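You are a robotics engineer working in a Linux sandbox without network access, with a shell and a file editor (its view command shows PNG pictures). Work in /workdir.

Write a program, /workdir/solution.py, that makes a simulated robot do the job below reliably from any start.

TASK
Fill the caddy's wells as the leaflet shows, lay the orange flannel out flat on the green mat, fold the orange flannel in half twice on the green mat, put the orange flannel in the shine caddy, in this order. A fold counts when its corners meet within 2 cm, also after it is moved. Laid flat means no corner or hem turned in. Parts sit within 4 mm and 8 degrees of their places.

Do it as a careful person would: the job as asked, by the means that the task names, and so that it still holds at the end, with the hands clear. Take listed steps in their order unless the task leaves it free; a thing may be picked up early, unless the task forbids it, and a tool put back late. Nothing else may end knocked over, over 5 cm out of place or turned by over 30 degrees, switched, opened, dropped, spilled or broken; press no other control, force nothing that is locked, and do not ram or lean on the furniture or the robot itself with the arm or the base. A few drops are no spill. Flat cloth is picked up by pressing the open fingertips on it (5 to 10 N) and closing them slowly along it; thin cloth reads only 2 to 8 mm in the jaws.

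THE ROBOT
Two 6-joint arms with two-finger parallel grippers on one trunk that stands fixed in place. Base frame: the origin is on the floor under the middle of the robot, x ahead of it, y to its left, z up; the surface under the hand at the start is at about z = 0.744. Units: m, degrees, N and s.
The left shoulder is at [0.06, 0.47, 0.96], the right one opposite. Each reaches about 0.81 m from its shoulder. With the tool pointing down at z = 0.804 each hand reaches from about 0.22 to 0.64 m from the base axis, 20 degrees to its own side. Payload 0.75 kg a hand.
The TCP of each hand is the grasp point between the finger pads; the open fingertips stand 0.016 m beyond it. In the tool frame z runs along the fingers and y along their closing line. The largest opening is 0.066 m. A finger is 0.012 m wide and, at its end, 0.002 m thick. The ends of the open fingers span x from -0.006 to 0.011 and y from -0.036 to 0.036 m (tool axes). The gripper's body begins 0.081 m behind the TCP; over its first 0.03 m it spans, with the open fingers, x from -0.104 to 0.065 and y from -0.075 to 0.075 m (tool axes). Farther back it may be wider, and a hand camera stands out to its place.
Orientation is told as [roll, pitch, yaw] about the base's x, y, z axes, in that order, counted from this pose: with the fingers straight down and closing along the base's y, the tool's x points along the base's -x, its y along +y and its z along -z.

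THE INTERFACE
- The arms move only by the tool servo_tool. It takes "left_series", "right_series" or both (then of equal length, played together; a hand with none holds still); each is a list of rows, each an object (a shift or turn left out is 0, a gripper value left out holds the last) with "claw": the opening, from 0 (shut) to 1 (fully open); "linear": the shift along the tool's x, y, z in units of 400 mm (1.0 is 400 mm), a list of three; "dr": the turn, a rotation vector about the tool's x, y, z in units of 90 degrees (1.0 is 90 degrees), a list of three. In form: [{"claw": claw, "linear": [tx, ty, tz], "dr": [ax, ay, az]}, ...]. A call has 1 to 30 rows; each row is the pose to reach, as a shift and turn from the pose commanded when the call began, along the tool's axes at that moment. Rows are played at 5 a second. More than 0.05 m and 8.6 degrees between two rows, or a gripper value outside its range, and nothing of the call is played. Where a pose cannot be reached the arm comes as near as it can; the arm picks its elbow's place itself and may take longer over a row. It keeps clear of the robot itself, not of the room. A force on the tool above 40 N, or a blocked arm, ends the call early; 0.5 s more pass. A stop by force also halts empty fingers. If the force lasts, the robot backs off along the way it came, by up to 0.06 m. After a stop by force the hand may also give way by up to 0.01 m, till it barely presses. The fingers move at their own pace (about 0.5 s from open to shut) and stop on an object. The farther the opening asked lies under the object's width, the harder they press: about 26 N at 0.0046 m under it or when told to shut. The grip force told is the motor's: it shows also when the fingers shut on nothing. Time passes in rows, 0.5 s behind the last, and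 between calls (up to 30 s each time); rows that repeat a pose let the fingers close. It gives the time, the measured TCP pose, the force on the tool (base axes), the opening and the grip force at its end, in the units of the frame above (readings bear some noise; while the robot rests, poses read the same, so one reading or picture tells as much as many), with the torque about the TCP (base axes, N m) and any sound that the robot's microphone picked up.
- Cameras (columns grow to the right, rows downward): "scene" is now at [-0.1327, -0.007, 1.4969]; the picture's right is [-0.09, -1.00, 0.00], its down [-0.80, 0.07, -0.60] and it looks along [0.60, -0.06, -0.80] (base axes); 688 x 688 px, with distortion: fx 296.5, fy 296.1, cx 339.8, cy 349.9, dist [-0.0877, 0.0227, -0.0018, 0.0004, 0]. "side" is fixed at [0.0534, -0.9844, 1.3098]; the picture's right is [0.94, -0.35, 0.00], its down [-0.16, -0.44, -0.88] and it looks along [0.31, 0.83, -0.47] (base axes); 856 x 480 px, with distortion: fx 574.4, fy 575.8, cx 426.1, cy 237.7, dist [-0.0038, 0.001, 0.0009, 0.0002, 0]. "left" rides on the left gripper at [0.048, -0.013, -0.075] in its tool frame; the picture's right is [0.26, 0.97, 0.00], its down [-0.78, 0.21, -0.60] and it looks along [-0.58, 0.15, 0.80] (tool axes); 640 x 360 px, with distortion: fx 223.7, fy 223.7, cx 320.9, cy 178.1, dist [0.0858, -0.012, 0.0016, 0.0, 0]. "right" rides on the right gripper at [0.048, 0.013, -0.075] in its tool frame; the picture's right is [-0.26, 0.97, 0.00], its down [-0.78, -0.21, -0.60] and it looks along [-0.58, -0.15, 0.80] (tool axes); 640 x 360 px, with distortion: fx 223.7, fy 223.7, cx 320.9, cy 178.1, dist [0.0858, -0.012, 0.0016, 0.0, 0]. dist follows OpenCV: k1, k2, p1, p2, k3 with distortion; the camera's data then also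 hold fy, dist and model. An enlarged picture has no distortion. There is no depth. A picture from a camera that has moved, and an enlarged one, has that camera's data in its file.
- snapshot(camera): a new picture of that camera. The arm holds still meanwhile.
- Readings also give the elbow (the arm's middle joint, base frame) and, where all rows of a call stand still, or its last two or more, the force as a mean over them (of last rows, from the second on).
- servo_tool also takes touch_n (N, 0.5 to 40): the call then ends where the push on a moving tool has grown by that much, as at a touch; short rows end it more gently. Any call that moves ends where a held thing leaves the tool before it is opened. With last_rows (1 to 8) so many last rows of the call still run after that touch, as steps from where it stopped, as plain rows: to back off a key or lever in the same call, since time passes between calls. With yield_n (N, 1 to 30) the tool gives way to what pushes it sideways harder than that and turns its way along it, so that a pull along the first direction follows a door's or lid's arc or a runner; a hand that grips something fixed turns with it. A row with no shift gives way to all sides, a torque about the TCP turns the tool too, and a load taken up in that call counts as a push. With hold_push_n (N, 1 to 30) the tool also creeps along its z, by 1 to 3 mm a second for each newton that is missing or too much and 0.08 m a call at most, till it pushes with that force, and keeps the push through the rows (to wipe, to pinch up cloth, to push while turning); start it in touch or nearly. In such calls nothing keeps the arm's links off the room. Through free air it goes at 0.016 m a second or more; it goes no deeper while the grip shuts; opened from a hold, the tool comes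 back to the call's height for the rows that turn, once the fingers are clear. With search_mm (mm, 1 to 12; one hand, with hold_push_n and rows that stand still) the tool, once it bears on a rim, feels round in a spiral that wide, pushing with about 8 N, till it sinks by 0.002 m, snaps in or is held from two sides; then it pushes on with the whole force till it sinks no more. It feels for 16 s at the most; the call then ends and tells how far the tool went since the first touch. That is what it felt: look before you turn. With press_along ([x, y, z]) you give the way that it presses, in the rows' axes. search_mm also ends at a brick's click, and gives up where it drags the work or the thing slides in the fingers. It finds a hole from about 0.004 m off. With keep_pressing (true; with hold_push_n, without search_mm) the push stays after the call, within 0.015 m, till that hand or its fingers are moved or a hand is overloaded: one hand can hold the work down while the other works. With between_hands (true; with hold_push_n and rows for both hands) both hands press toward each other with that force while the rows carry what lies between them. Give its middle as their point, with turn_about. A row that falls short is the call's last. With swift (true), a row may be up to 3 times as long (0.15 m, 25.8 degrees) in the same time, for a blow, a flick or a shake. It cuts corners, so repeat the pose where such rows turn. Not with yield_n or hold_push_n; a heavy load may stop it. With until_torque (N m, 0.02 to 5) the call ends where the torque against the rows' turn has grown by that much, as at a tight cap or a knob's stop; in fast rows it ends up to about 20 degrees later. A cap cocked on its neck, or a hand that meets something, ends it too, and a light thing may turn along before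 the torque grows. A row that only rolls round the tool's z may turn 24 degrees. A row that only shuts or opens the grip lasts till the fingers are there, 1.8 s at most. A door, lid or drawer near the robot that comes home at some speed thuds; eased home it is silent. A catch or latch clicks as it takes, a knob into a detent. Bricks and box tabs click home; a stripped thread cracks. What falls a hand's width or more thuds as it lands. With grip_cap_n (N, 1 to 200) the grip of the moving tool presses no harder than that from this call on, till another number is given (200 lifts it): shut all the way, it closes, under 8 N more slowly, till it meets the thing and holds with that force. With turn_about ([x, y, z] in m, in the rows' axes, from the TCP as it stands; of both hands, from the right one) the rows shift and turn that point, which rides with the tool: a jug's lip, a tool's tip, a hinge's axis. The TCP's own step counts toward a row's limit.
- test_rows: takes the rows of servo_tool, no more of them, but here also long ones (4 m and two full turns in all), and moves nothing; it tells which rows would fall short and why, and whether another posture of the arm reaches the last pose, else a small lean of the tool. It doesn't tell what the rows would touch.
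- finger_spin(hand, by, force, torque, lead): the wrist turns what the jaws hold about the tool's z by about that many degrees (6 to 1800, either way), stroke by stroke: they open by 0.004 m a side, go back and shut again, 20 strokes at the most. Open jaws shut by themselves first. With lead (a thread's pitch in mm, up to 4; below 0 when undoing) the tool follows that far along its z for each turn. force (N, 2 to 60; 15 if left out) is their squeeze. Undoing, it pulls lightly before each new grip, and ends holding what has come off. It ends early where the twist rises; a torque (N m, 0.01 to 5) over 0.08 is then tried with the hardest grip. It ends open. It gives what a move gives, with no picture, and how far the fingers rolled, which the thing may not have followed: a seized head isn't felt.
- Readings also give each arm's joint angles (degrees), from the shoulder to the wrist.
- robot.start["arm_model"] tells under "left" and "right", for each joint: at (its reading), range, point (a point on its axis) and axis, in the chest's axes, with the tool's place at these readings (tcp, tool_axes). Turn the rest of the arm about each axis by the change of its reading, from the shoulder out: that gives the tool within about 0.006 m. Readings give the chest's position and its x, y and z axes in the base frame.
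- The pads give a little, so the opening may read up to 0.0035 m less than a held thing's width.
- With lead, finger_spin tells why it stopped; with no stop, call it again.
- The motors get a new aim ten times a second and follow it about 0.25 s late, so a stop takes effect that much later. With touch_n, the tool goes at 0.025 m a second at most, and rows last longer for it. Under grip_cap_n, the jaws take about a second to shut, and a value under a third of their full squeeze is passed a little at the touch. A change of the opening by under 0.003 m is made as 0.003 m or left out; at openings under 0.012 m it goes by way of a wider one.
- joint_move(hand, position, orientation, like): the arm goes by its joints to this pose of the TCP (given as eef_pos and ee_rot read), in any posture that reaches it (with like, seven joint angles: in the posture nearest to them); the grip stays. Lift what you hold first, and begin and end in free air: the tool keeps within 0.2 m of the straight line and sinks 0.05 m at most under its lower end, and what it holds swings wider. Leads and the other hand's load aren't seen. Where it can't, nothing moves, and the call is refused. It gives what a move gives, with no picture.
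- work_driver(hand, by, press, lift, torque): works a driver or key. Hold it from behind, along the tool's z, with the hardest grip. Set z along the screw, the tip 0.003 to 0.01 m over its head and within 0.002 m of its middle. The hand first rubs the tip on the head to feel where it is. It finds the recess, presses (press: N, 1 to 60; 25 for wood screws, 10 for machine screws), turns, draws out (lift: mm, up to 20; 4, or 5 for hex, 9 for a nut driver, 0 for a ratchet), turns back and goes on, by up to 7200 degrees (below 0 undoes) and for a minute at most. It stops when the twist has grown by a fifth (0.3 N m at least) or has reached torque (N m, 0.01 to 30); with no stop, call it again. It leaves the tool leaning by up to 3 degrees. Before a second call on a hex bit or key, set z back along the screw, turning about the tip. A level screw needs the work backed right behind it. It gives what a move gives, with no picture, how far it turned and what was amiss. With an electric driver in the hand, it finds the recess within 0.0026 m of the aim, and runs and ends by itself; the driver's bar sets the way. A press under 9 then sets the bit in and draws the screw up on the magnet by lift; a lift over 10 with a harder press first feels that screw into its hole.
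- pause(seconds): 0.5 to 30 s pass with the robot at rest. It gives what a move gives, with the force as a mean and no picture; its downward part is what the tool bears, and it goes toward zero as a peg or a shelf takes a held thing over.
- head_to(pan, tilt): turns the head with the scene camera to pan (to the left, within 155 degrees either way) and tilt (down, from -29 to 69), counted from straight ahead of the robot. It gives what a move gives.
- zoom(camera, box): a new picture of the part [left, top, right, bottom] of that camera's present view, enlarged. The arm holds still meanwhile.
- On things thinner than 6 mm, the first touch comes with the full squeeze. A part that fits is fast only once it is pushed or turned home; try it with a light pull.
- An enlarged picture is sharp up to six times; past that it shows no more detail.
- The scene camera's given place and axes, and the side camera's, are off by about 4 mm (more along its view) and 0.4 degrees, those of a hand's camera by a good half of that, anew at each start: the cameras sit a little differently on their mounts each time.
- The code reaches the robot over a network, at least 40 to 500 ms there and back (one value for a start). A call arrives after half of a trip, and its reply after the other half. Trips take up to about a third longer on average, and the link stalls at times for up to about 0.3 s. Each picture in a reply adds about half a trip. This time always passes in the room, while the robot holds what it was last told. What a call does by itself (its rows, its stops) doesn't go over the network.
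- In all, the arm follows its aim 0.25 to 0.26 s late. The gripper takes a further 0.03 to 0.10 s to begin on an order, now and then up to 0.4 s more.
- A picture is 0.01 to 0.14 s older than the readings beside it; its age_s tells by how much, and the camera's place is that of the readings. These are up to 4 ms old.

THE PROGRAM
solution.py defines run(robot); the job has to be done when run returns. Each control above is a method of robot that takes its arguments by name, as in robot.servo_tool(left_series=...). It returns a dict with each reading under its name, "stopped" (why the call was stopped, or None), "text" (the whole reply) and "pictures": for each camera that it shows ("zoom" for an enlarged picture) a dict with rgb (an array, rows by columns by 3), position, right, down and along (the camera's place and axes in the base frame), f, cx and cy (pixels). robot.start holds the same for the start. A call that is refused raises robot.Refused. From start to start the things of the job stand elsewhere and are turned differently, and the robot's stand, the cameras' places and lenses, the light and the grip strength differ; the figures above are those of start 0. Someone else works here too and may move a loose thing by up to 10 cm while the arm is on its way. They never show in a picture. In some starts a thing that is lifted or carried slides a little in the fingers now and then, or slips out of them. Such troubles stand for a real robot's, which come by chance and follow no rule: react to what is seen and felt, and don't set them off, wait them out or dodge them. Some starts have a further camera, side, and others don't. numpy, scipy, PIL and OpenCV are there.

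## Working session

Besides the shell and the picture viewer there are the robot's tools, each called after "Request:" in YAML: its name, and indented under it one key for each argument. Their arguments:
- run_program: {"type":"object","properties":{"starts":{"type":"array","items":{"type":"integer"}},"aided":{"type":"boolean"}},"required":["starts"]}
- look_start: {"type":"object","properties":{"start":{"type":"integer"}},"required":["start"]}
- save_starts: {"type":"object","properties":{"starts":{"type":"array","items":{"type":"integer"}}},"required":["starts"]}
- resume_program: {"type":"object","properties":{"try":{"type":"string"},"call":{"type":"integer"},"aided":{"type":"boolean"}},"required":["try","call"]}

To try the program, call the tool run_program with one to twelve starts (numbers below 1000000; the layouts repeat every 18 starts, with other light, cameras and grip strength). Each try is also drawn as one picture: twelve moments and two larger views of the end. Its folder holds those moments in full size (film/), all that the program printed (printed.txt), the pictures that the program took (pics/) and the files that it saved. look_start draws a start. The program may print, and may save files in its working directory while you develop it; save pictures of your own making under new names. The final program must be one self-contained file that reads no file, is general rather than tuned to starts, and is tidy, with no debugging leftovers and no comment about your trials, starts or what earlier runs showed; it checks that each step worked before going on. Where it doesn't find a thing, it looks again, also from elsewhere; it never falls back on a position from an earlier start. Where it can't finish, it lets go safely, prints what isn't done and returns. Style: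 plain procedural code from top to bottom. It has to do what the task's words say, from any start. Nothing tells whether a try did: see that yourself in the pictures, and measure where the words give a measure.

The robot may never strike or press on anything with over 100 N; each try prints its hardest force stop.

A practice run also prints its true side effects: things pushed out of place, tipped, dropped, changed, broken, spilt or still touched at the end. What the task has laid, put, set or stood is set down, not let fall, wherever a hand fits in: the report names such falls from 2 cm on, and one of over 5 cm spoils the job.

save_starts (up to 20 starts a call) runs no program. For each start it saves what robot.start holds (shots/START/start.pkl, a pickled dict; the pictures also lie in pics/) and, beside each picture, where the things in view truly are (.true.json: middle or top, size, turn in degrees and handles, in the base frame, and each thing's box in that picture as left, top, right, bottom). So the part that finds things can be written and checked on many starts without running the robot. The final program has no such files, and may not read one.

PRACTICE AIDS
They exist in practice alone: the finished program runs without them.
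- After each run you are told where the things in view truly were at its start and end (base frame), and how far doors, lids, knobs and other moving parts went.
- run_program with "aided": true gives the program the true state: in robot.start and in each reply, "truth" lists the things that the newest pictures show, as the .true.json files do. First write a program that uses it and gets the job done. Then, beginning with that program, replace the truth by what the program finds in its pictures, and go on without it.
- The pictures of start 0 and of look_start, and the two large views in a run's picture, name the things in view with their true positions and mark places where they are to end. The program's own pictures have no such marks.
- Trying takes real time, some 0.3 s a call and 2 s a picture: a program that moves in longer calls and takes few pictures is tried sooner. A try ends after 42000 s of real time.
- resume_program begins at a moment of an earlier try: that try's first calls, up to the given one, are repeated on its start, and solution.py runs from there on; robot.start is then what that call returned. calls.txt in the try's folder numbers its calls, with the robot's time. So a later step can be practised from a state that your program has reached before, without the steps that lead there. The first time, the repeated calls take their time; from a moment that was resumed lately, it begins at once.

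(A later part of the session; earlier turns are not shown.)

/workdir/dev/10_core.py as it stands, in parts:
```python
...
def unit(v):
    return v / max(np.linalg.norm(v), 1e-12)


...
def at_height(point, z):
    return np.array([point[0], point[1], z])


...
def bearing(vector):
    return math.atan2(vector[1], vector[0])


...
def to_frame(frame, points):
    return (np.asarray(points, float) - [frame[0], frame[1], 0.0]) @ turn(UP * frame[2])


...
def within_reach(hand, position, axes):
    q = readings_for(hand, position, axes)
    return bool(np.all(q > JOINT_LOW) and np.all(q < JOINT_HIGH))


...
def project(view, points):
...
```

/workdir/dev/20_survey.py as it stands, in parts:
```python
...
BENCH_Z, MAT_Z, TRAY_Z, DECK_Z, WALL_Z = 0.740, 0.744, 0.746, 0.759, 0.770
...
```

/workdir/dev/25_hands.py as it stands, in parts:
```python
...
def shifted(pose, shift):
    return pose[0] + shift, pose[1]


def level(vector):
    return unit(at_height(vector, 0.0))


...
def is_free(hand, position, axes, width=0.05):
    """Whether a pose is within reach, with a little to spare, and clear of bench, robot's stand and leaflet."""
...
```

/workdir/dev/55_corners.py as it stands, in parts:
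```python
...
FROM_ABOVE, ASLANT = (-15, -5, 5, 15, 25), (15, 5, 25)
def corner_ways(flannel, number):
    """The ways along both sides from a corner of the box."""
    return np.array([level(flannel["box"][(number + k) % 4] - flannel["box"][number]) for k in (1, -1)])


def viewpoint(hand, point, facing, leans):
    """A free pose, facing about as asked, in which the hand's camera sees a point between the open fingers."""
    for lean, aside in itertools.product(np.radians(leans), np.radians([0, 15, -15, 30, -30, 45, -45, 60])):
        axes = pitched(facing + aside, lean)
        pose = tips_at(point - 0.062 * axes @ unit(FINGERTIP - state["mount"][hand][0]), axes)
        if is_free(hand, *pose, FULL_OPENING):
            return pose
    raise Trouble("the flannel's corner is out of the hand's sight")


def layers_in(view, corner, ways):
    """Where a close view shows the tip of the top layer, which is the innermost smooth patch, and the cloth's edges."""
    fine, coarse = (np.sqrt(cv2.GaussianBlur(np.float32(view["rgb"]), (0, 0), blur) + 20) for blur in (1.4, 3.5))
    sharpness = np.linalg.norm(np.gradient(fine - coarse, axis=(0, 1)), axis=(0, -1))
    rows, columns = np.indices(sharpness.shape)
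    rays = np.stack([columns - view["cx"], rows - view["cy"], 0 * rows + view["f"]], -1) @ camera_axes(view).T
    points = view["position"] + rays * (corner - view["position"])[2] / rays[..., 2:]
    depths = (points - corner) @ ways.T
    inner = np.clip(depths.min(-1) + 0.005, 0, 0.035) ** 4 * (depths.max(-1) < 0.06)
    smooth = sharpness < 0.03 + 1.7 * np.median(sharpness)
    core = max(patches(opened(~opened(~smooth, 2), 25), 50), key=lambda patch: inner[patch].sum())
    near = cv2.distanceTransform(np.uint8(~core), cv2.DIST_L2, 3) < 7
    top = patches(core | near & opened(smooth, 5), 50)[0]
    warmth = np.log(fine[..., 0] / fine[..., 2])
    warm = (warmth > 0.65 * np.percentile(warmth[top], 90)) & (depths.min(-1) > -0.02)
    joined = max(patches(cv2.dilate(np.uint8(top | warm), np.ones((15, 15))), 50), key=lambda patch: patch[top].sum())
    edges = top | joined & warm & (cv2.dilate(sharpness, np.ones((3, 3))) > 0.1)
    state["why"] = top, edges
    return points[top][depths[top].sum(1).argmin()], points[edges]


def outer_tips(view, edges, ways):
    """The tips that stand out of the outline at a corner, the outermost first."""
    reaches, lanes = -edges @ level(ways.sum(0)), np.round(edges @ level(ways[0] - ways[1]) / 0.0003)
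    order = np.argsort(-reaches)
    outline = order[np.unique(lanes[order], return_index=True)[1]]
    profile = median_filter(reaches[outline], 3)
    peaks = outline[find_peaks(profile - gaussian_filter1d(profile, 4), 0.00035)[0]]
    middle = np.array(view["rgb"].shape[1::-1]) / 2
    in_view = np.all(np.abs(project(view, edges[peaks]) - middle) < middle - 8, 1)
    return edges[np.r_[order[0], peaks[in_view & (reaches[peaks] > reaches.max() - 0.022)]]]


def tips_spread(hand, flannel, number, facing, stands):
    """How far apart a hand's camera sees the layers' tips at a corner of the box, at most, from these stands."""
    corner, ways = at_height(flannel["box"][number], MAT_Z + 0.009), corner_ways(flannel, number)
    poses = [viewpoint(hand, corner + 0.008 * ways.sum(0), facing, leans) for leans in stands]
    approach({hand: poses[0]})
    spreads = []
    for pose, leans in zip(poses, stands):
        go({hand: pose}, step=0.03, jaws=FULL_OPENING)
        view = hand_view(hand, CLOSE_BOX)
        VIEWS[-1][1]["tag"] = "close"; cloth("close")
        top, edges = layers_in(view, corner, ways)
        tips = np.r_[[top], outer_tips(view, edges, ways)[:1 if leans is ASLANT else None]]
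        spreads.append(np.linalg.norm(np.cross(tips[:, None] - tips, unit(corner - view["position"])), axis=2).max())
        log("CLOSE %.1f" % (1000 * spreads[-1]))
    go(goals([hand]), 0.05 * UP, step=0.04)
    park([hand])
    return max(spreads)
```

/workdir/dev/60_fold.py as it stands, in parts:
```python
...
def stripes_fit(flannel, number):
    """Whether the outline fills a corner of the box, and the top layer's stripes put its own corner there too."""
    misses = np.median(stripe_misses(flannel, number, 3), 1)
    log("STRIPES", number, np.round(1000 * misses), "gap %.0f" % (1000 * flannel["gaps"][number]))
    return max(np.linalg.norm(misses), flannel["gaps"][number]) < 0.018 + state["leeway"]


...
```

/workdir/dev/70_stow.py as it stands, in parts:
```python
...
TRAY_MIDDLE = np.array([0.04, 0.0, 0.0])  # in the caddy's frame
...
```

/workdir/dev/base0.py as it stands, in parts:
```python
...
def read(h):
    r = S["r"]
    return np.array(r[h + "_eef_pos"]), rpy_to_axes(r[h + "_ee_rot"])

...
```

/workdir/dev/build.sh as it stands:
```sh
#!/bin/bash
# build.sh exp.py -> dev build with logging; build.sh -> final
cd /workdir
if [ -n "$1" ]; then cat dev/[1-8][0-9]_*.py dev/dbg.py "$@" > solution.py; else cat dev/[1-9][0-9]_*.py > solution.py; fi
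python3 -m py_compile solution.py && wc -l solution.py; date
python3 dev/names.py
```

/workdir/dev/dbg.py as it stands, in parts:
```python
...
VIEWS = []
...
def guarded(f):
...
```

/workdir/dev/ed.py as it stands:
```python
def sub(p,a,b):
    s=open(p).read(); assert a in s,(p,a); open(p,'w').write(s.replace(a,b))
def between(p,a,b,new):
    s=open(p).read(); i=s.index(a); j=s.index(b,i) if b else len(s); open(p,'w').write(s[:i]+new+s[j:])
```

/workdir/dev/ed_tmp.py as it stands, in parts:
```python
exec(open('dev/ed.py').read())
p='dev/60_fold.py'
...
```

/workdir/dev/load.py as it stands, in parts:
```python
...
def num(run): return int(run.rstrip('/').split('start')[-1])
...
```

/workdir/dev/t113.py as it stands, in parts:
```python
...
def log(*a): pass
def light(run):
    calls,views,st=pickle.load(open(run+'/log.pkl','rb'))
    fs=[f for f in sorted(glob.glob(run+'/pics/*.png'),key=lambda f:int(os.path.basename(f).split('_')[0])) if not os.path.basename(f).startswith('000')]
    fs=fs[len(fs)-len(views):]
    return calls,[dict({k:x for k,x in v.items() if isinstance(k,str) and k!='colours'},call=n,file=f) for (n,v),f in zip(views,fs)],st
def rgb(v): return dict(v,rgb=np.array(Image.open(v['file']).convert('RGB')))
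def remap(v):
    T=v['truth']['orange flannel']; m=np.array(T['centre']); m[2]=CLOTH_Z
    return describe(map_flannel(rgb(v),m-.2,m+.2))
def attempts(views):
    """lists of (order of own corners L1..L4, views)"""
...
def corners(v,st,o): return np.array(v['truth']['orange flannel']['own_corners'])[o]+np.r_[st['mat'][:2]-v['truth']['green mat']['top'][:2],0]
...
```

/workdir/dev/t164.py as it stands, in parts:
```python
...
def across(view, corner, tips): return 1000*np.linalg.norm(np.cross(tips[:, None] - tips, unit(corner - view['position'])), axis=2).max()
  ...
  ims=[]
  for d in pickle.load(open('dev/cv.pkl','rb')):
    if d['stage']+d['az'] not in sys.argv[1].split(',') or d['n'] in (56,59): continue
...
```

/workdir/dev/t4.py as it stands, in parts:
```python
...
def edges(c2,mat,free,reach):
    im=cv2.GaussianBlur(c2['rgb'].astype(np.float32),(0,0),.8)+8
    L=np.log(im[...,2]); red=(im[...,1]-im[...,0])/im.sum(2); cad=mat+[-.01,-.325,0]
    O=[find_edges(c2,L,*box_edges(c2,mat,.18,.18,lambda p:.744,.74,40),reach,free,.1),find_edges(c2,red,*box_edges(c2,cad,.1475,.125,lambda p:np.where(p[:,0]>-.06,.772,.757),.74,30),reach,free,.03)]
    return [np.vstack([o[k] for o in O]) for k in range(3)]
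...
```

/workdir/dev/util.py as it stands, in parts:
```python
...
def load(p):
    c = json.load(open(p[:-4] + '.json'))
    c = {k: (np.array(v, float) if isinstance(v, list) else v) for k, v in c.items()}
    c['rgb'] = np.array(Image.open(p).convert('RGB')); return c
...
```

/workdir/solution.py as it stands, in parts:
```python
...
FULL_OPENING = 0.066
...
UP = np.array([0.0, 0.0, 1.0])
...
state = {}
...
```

View /workdir/pics/m.png

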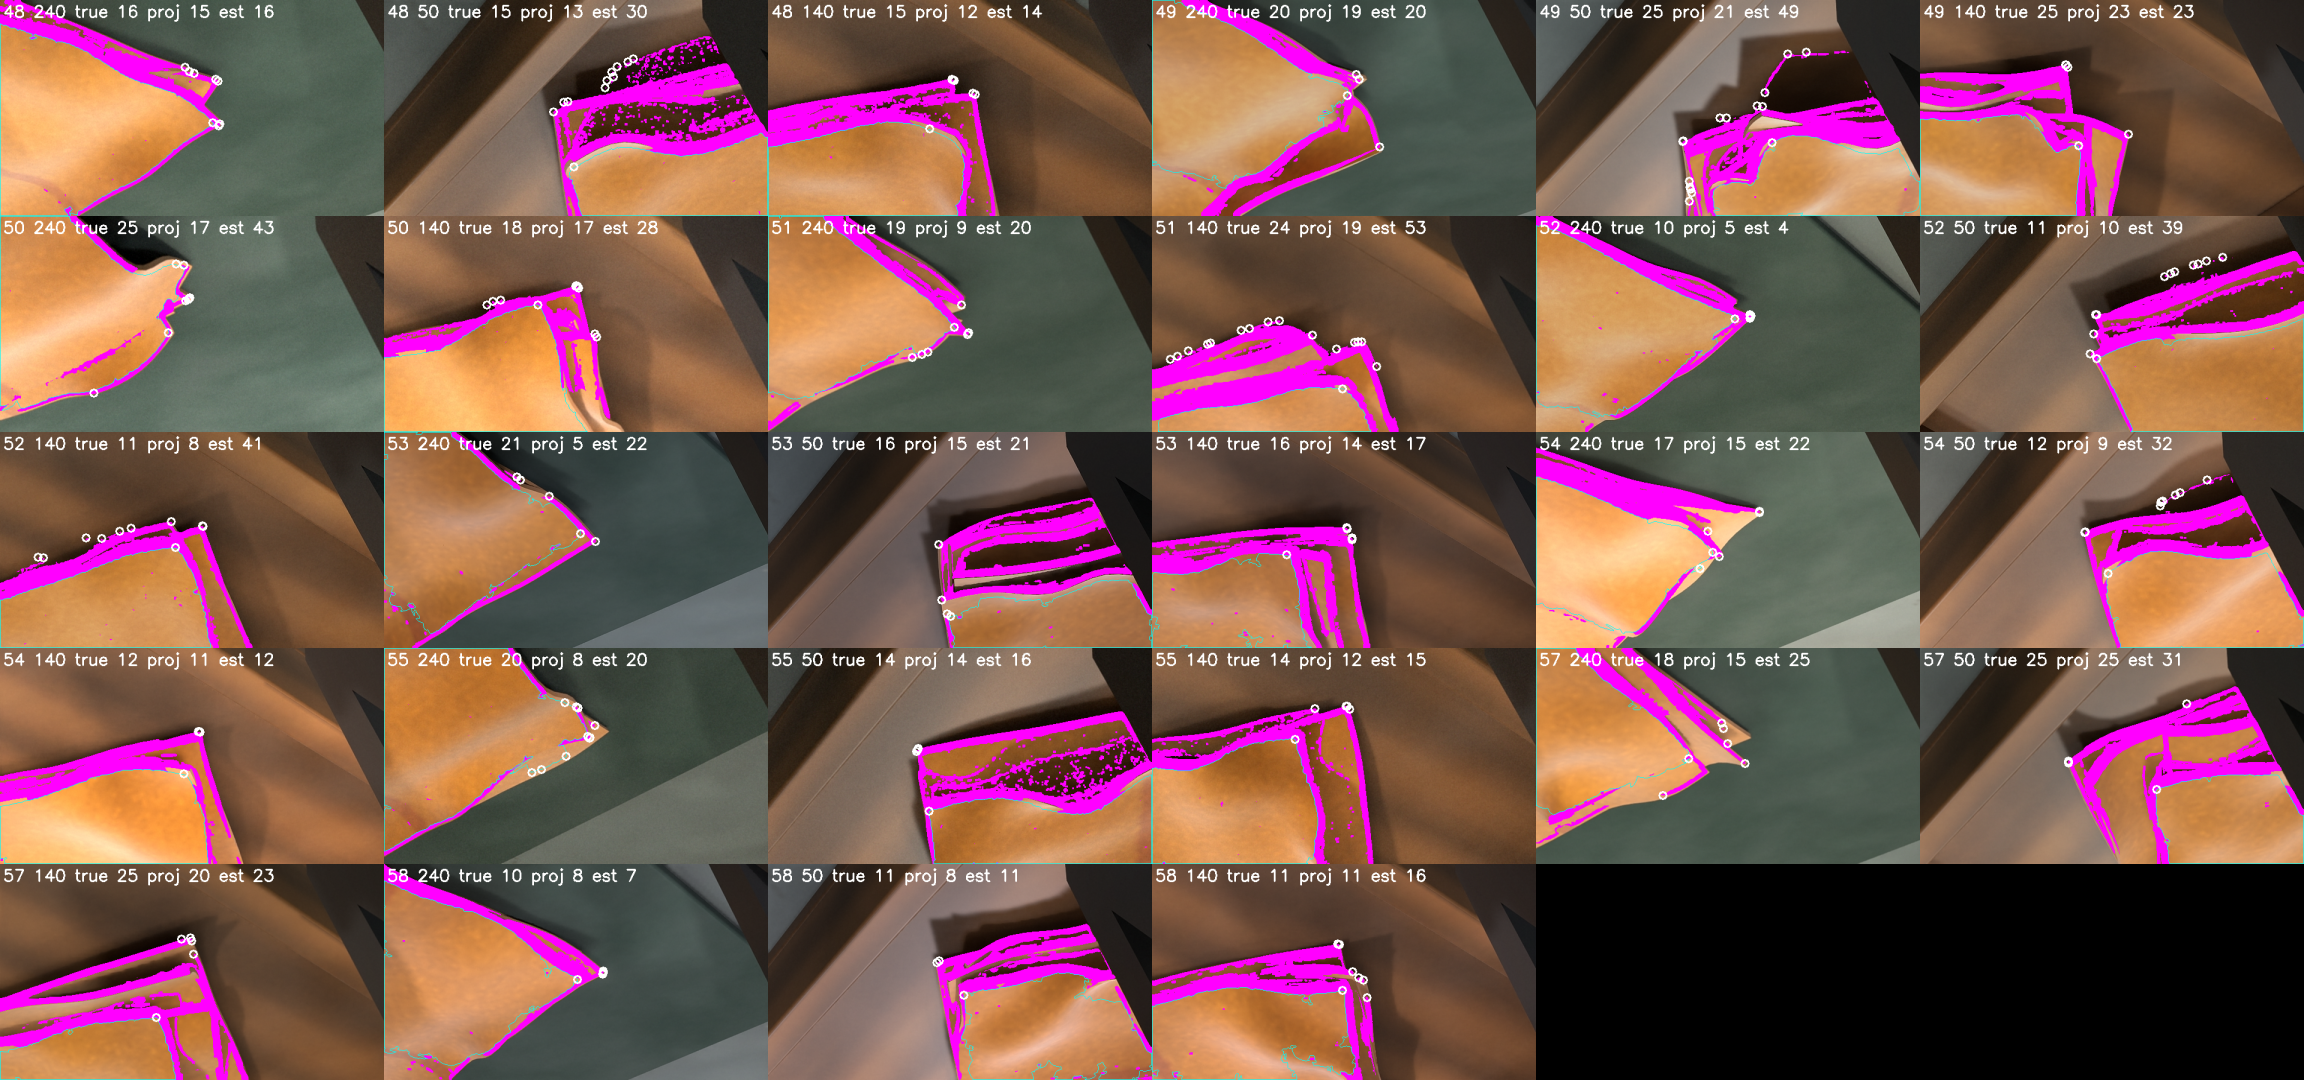

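```bash
cd /workdir && python3 - <<'EOF'
exec(open('dev/ed.py').read())
C='dev/55_corners.py'
sub(C,"45, -45, 60])","45, -45])")
sub(C,"if is_free(hand, *pose, FULL_OPENING):","if is_free(hand, *pose, FULL_OPENING) and within_reach(hand, *shifted(pose, 0.07 * UP)):")
sub(C,"""    warm = (warmth > 0.65 * np.percentile(warmth[top], 90)) & (depths.min(-1) > -0.02)
""","""    warmth -= np.median(warmth[depths.min(-1) < -0.005])
    warm = (warmth > 0.4 * np.percentile(warmth[top], 90)) & (depths.min(-1) > -0.02)
""")
sub(C,'''    """The tips that stand out of the outline at a corner, the outermost first."""''','''    """The outermost tip of the outline at a corner, and the lesser ones if the view is too steep to show shadows."""''')
sub(C,"""    in_view = np.all(np.abs(project(view, edges[peaks]) - middle) < middle - 8, 1)
    return edges[np.r_[order[0], peaks[in_view & (reaches[peaks] > reaches.max() - 0.022)]]]
""","""    in_view = np.all(np.abs(project(view, edges[peaks]) - middle) < middle - 8, 1)
    steep = unit(view["position"] - edges[order[0]])[2] > 0.93
    return edges[np.r_[order[0], peaks[steep & in_view & (reaches[peaks] > reaches.max() - 0.022)]]]
""")
sub(C,"outer_tips(view, edges, ways)[:1 if leans is ASLANT else None]]","outer_tips(view, edges, ways)]")
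sub(C,"    for pose, leans in zip(poses, stands):","    for pose in poses:")
EOF
cat > dev/t167.py <<'EOF'
exec(open('dev/t164.py').read())
src=open('dev/55_corners.py').read()
D=[d for d in pickle.load(open('dev/cv.pkl','rb')) if d['stage']+d['az'] in ('stowedtop','stowed140','crimpedtop','crimped145') ]
for d in D: d['v']=rgb(d['v'])
for key in ('stowedtop','stowed140','crimpedtop','crimped145'):
    S=[d for d in D if d['stage']+d['az']==key and d['n'] not in(56,59)]
    print(key,'proj',*['%2.0f'%across(d['v'],at_height(d['corner'],.753),d['c'][[0,2,3]] if d['n'] in(48,54,55) else d['c']) for d in S],' steep',np.round([unit(d['v']['position']-d['c'][0])[2] for d in S],2)[:5])
    for t in (0.15,0.25,0.4,0.55,0.7):
        exec(src.replace('> 0.4 * np.perc','> %f * np.perc'%t)); r=[]
        for d in S:
            corner=at_height(d['corner'],MAT_Z+.009); tip,pts=layers_in(d['v'],corner,d['ways'])
            r.append('%2.0f'%across(d['v'],corner,np.r_[[tip],outer_tips(d['v'],pts,d['ways'])]))
        print(key,'%.2f'%t,*r)
EOF
python3 dev/t167.py
```

```text
stowedtop proj  7 25 18 23  8 15 11 12 25  9  steep [0.99 1.   0.99 0.98 0.99]
stowedtop 0.15  8 27 18 23  8 16  8 14 25 10
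stowedtop 0.25  8 27 18 23  8 15  8 14 24  9
stowedtop 0.40  8 26 18 22  8 17  8 13 24  9
stowedtop 0.55  8 26 19 23  8 15  8 13 24  9
stowedtop 0.70  8 30 20 22  8 17  8 13 24 10
stowed140 proj 12 23 17 19  8 14 11 12 20 11  steep [0.76 0.76 0.76 0.72 0.74]
stowed140 0.15 14 21 10 25  8 17 12 15 23 12
stowed140 0.25 14 21 10 25  8 17 12 15 23 12
stowed140 0.40 14 20 10 14  8 17 12 15 23 12
stowed140 0.55 13 20 10 14  8 17 12 14 22 12
stowed140 0.70 13 20 10 13  8 16 11 14 18 12
crimpedtop proj  9 17 24 11  7 18 12 13 16  9  steep [0.98 0.98 0.98 0.98 0.98]
crimpedtop 0.15  3 24 10 12  9 17 14 15 17  9
crimpedtop 0.25  3 24 10 11  8 17 14 14 17  9
crimpedtop 0.40  3 24 10 11  8 17 13 14 17  9
crimpedtop 0.55  2 24 10 11  8 17 13 14 17  9
crimpedtop 0.70  2 24 10 14  8 17 13 14 17  9
crimped145 proj 13 19 19  9 21 16 20 14  9  steep [0.57 0.45 0.42 0.5  0.44]
crimped145 0.15 18 15 13 11 28 19 26 17 10
crimped145 0.25 18 14 13 11 30 19 26 17 10
crimped145 0.40 18 14 13 11 30 19 26 17 10
crimped145 0.55 18 14 13 11 30 19 26 17 10
crimped145 0.70 18 14 13 11 30 19 26 16 10
```

```bash
cd /workdir && sed -i 's/warmth > 0.4 \* np.percentile/warmth > 0.35 * np.percentile/' dev/55_corners.py && cat > dev/t168.py <<'EOF'
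# what the stow shift goes with
import sys
exec(open('dev/t113.py').read())
rows=[]
def rel(v,st,o):
    f=remap(v); c=corners(v,st,o); k=np.linalg.norm(f['box']-c[:3].mean(0),axis=1).argmin(); b=f['box']
    n2=level(b[k]-b[(k+1)%4]); R=np.array([n2,np.cross(UP,n2),UP]).T
    return 1000*(c-c[0])@R, math.degrees(bearing(b[k]-b[k-2])-st['caddy'][2]), 1000*(to_frame(st['caddy'],b[k-2])-TRAY_MIDDLE), f['gaps'][k-2]*1000, 1000*(to_frame(st['caddy'],b)-TRAY_MIDDLE)[:,0]
for run in sys.argv[1:]:
    if not os.path.exists(run+'/log.pkl'): continue
    calls,views,st=light(run); state.update(st)
    if not views: continue
    TH={int(l.split()[0]):float(l.split()[-1]) for l in open(run+'/log.txt') if 'THICK' in l}
    for n,(o,vs) in enumerate(attempts(views)):
        L=[v for v in vs if v['tag'].startswith('look ')]
        j=next((j for j,v in enumerate(L) if v['tag']=='look stow'),None)
        if j is None: continue
        a,da,pa,ga,_=rel(L[j-1],st,o); b,db,pb,_,xs=rel(L[j],st,o)
        th=[t for k,t in TH.items() if k<=L[j]['call']][-1]
        rows.append([b[2,1]-a[2,1],b[2,0]-a[2,0],int(run[5:8]),num(run),a[2,1],a[2,0],da,db,pa[0],pa[1],1000*th,ga,xs.min(),xs.max()])
R=np.array(sorted(rows)); names='dn1 dn2 run start n1 n2 diag0 diag1 x0 y0 thick gap xmin xmax'.split()
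print(*['%5s'%x for x in names])
for r in R: print(*['%5.0f'%x for x in r])
print(*['%5.2f'%x for x in np.corrcoef(R.T)[0]])
EOF
python3 dev/t168.py runs/119_* runs/121_* runs/124_*
```

```text
  dn1   dn2   run start    n1    n2 diag0 diag1    x0    y0 thick   gap  xmin  xmax
  -17     0   121    40    -3    11   134    99   -32   300     3     2   -89   107
  -16    -5   119    26    -2    20   125    94   -31   193     3     3   -70   113
  -15   -12   124    56    41    -0   149    86    31   312     2     5   -79   140
  -15     1   124    49    -5    12   139    80    27   261     2     1   -64   122
  -12     3   124    51    -7    10   136   105     9   179     5     2   -81    99
  -12    -2   124    53     9    -4   140    95   -28   307     2     2   -82   119
  -11    -2   124    57   -14     1   131   104     4   245     4     0   -99   110
  -10    -6   119     5    -3     7   128    93   -25   168     3     5   -91   117
   -9    -2   121    37     1     0   142    98   -16   315     4     0   -84   102
   -9    -1   124    55     9     8   128    95   -41   306     4     1   -90   114
   -8    -2   121    36     5     9   154   107    51   325     4     1   -84    96
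   -7     0   124    58     5     2   144    97   -23   310     4     2   -88   121
   -7    -3   119     7     8     8   140   101   -18   303     4     1   -90    99
   -7     3   121    46    10    -4   142    97   -17   302     4     2   -85   112
   -7    -4   121    41    -6     6   131    97   -20   175     3     5   -94   112
   -6    -0   124    59    -7     4   130    94    11   170     3     5   -92   110
   -6    -4   124    48     3     9   149    97    85   271     4     1   -96   102
   -6    -3   119     1    -2    -0   143    99   -26   302     2     1   -85   107
   -5    -2   121    39    11     0   145   108   -21   259     4     0   -85    95
   -5    -0   121    42     3    -2   135   101   -27   205     4     1   -96    93
   -3    -7   119     3   -10    19   145   100   -29   262     4     1   -92    98
   -2    -1   121    47     3     2   139   103    -2   189     4     7   -95    98
   -2    -2   119    35    14     4   141    93   -28   305     3     1   -75   140
   -2    -0   121    45    -6     6   123    94   -19   160     3     7   -93   106
   -2     1   121    44     8     0   137   117   -29   204     5     2   -95    79
   -2    -3   119    20     3     7   144   102   -19   314     4     1   -84   105
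   -2     0   124    52    -1     7   148   107   -13   188     5     3   -93    91
   -2    -4   124    50    -9     5   132   103    82   171     3     6   -98   104
   -1     0   124    54     2    11   151   102    96   321     3     2   -95    94
   -1    -2   119    12   -12    13   125   104    40   230     4     3  -103    93
   -1     1   119     9    -4    10   138    87   -11   186     4     1   -86   118
   -1    -2   121    38    -2     8   127    95   -30   281     4     3   -88    99
   -1     1   121    40   -10     7   129   101   -31   283     3     6   -95   105
    3     1   119    16    -1     1   139   109   -16   174     4     4   -97    84
 1.00  0.25 -0.31 -0.26 -0.22 -0.10  0.04  0.42  0.06 -0.21  0.40  0.17 -0.56 -0.47
```

```bash
cd /workdir && cat dev/e61.py; cat > dev/e63.py <<'EOF'

def check_corner(hand, flannel, number, facing, stands, limit):
    fit = stripes_fit(flannel, number)
    spread = tips_spread(hand, flannel, number, facing, stands)
    for _, view in VIEWS[-len(stands):]:
        view["corner"] = at_height(flannel["box"][number], MAT_Z + 0.009), corner_ways(flannel, number)
    log("CHECK", hand, fit, "%.1f" % (1000 * spread), spread < limit)


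ATTEMPTS = 1
run = guarded(work)
EOF
dev/build.sh dev/_cache.py dev/e63.py; cat dev/_cache.py | cut -c1-200 | head -20; grep -n "VIEWS" dev/dbg.py | cut -c1-200
```

```text
run = guarded(work)
2943 solution.py
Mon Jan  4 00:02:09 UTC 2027
UNDEFINED []

CACHE = b'eJy1mnk0lX3bvw2RiFRIhFTGyhyy2acp8zxlnud5nmUmosxziZRCxkq12aeKZEiay1wpFY0SDeqnW8/7vL91P6+nf+7rDyyuY6+1P8uxPuf53VfcqvxTshR/XTF5goLqcJrZUffOhxp1PJgb3OZ54Ks6tvz6/mVYXTGI/a/71BVD5PuXrpvBeUtIBq1LYK
5:VIEWS = []
22:        v = f(*a, **k); VIEWS.append((len(CALLS), dict({k: x for k, x in v.items() if k != "rgb"}, truth=dict(state.get("truth", {}))))); return v
47:    pickle.dump((CALLS, VIEWS, _plain()), open("log.pkl", "wb")); pickle.dump(MARKS, open("marks.pkl", "wb"))
85:    f = look_at_flannel(); VIEWS[-1][1]["tag"] = tag
95:        if tag in PEEK and tag not in ("hang", "laid", "opened"): hand_view(hand, None if tag == "top" else (140, 30, 500, 270)); VIEWS[-1][1]["tag"] = "s " + tag + " " + hand
100:        scene_zoom(corners_of([m[0], m[1], 0], (0.2 if tag == "hang" else 0.12,) * 2, m[2])); VIEWS[-1][1]["tag"] = "look " + tag; cloth(tag)
102:    hand_view(hand, (140, 30, 500, 270)); VIEWS[-1][1]["tag"] = "s " + tag
```

```bash
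cd /workdir && ls dev | head -100 && wc -l solution.py && cat dev/e63.py
```

```text
10_core.py
20_survey.py
25_hands.py
30_parts.py
35_flannel.py
40_cloth.py
45_hems.py
47_iron.py
50_flatten.py
55_corners.py
60_fold.py
70_stow.py
80_job.py
__pycache__
_cache.py
_dbl12.py
_flat12.py
_flat3.py
_laid12.py
_quart12.py
_slid12.py
_state.py
_v.py
base0.py
both.sh
build.sh
cache.py
calls.py
cl.sh
corners.py
corners_s.pkl
crops.py
cs.pkl
cv.pkl
dbg.py
dry.py
e1.py
e10.py
e11.py
e12.py
e13.py
e14.py
e15.py
e16.py
e17.py
e18.py
e19.py
e2.py
e20.py
e21.py
e22.py
e23.py
e24.py
e25.py
e26.py
e27.py
e28.py
e29.py
e3.py
e30.py
e31.py
e32.py
e33.py
e34.py
e35.py
e4.py
e40.py
e41.py
e42.py
e43.py
e44.py
e45.py
e46.py
e47.py
e48.py
e49.py
e5.py
e50.py
e51.py
e52.py
e53.py
e54.py
e55.py
e56.py
e57.py
e58.py
e59.py
e6.py
e60.py
e61.py
e62.py
e63.py
e7.py
e8.py
e9.py
ed.py
ed_tmp.py
ends.py
ex.py
final.py
2943 solution.py

def check_corner(hand, flannel, number, facing, stands, limit):
    fit = stripes_fit(flannel, number)
    spread = tips_spread(hand, flannel, number, facing, stands)
    for _, view in VIEWS[-len(stands):]:
        view["corner"] = at_height(flannel["box"][number], MAT_Z + 0.009), corner_ways(flannel, number)
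    log("CHECK", hand, fit, "%.1f" % (1000 * spread), spread < limit)


ATTEMPTS = 1
run = guarded(work)
```

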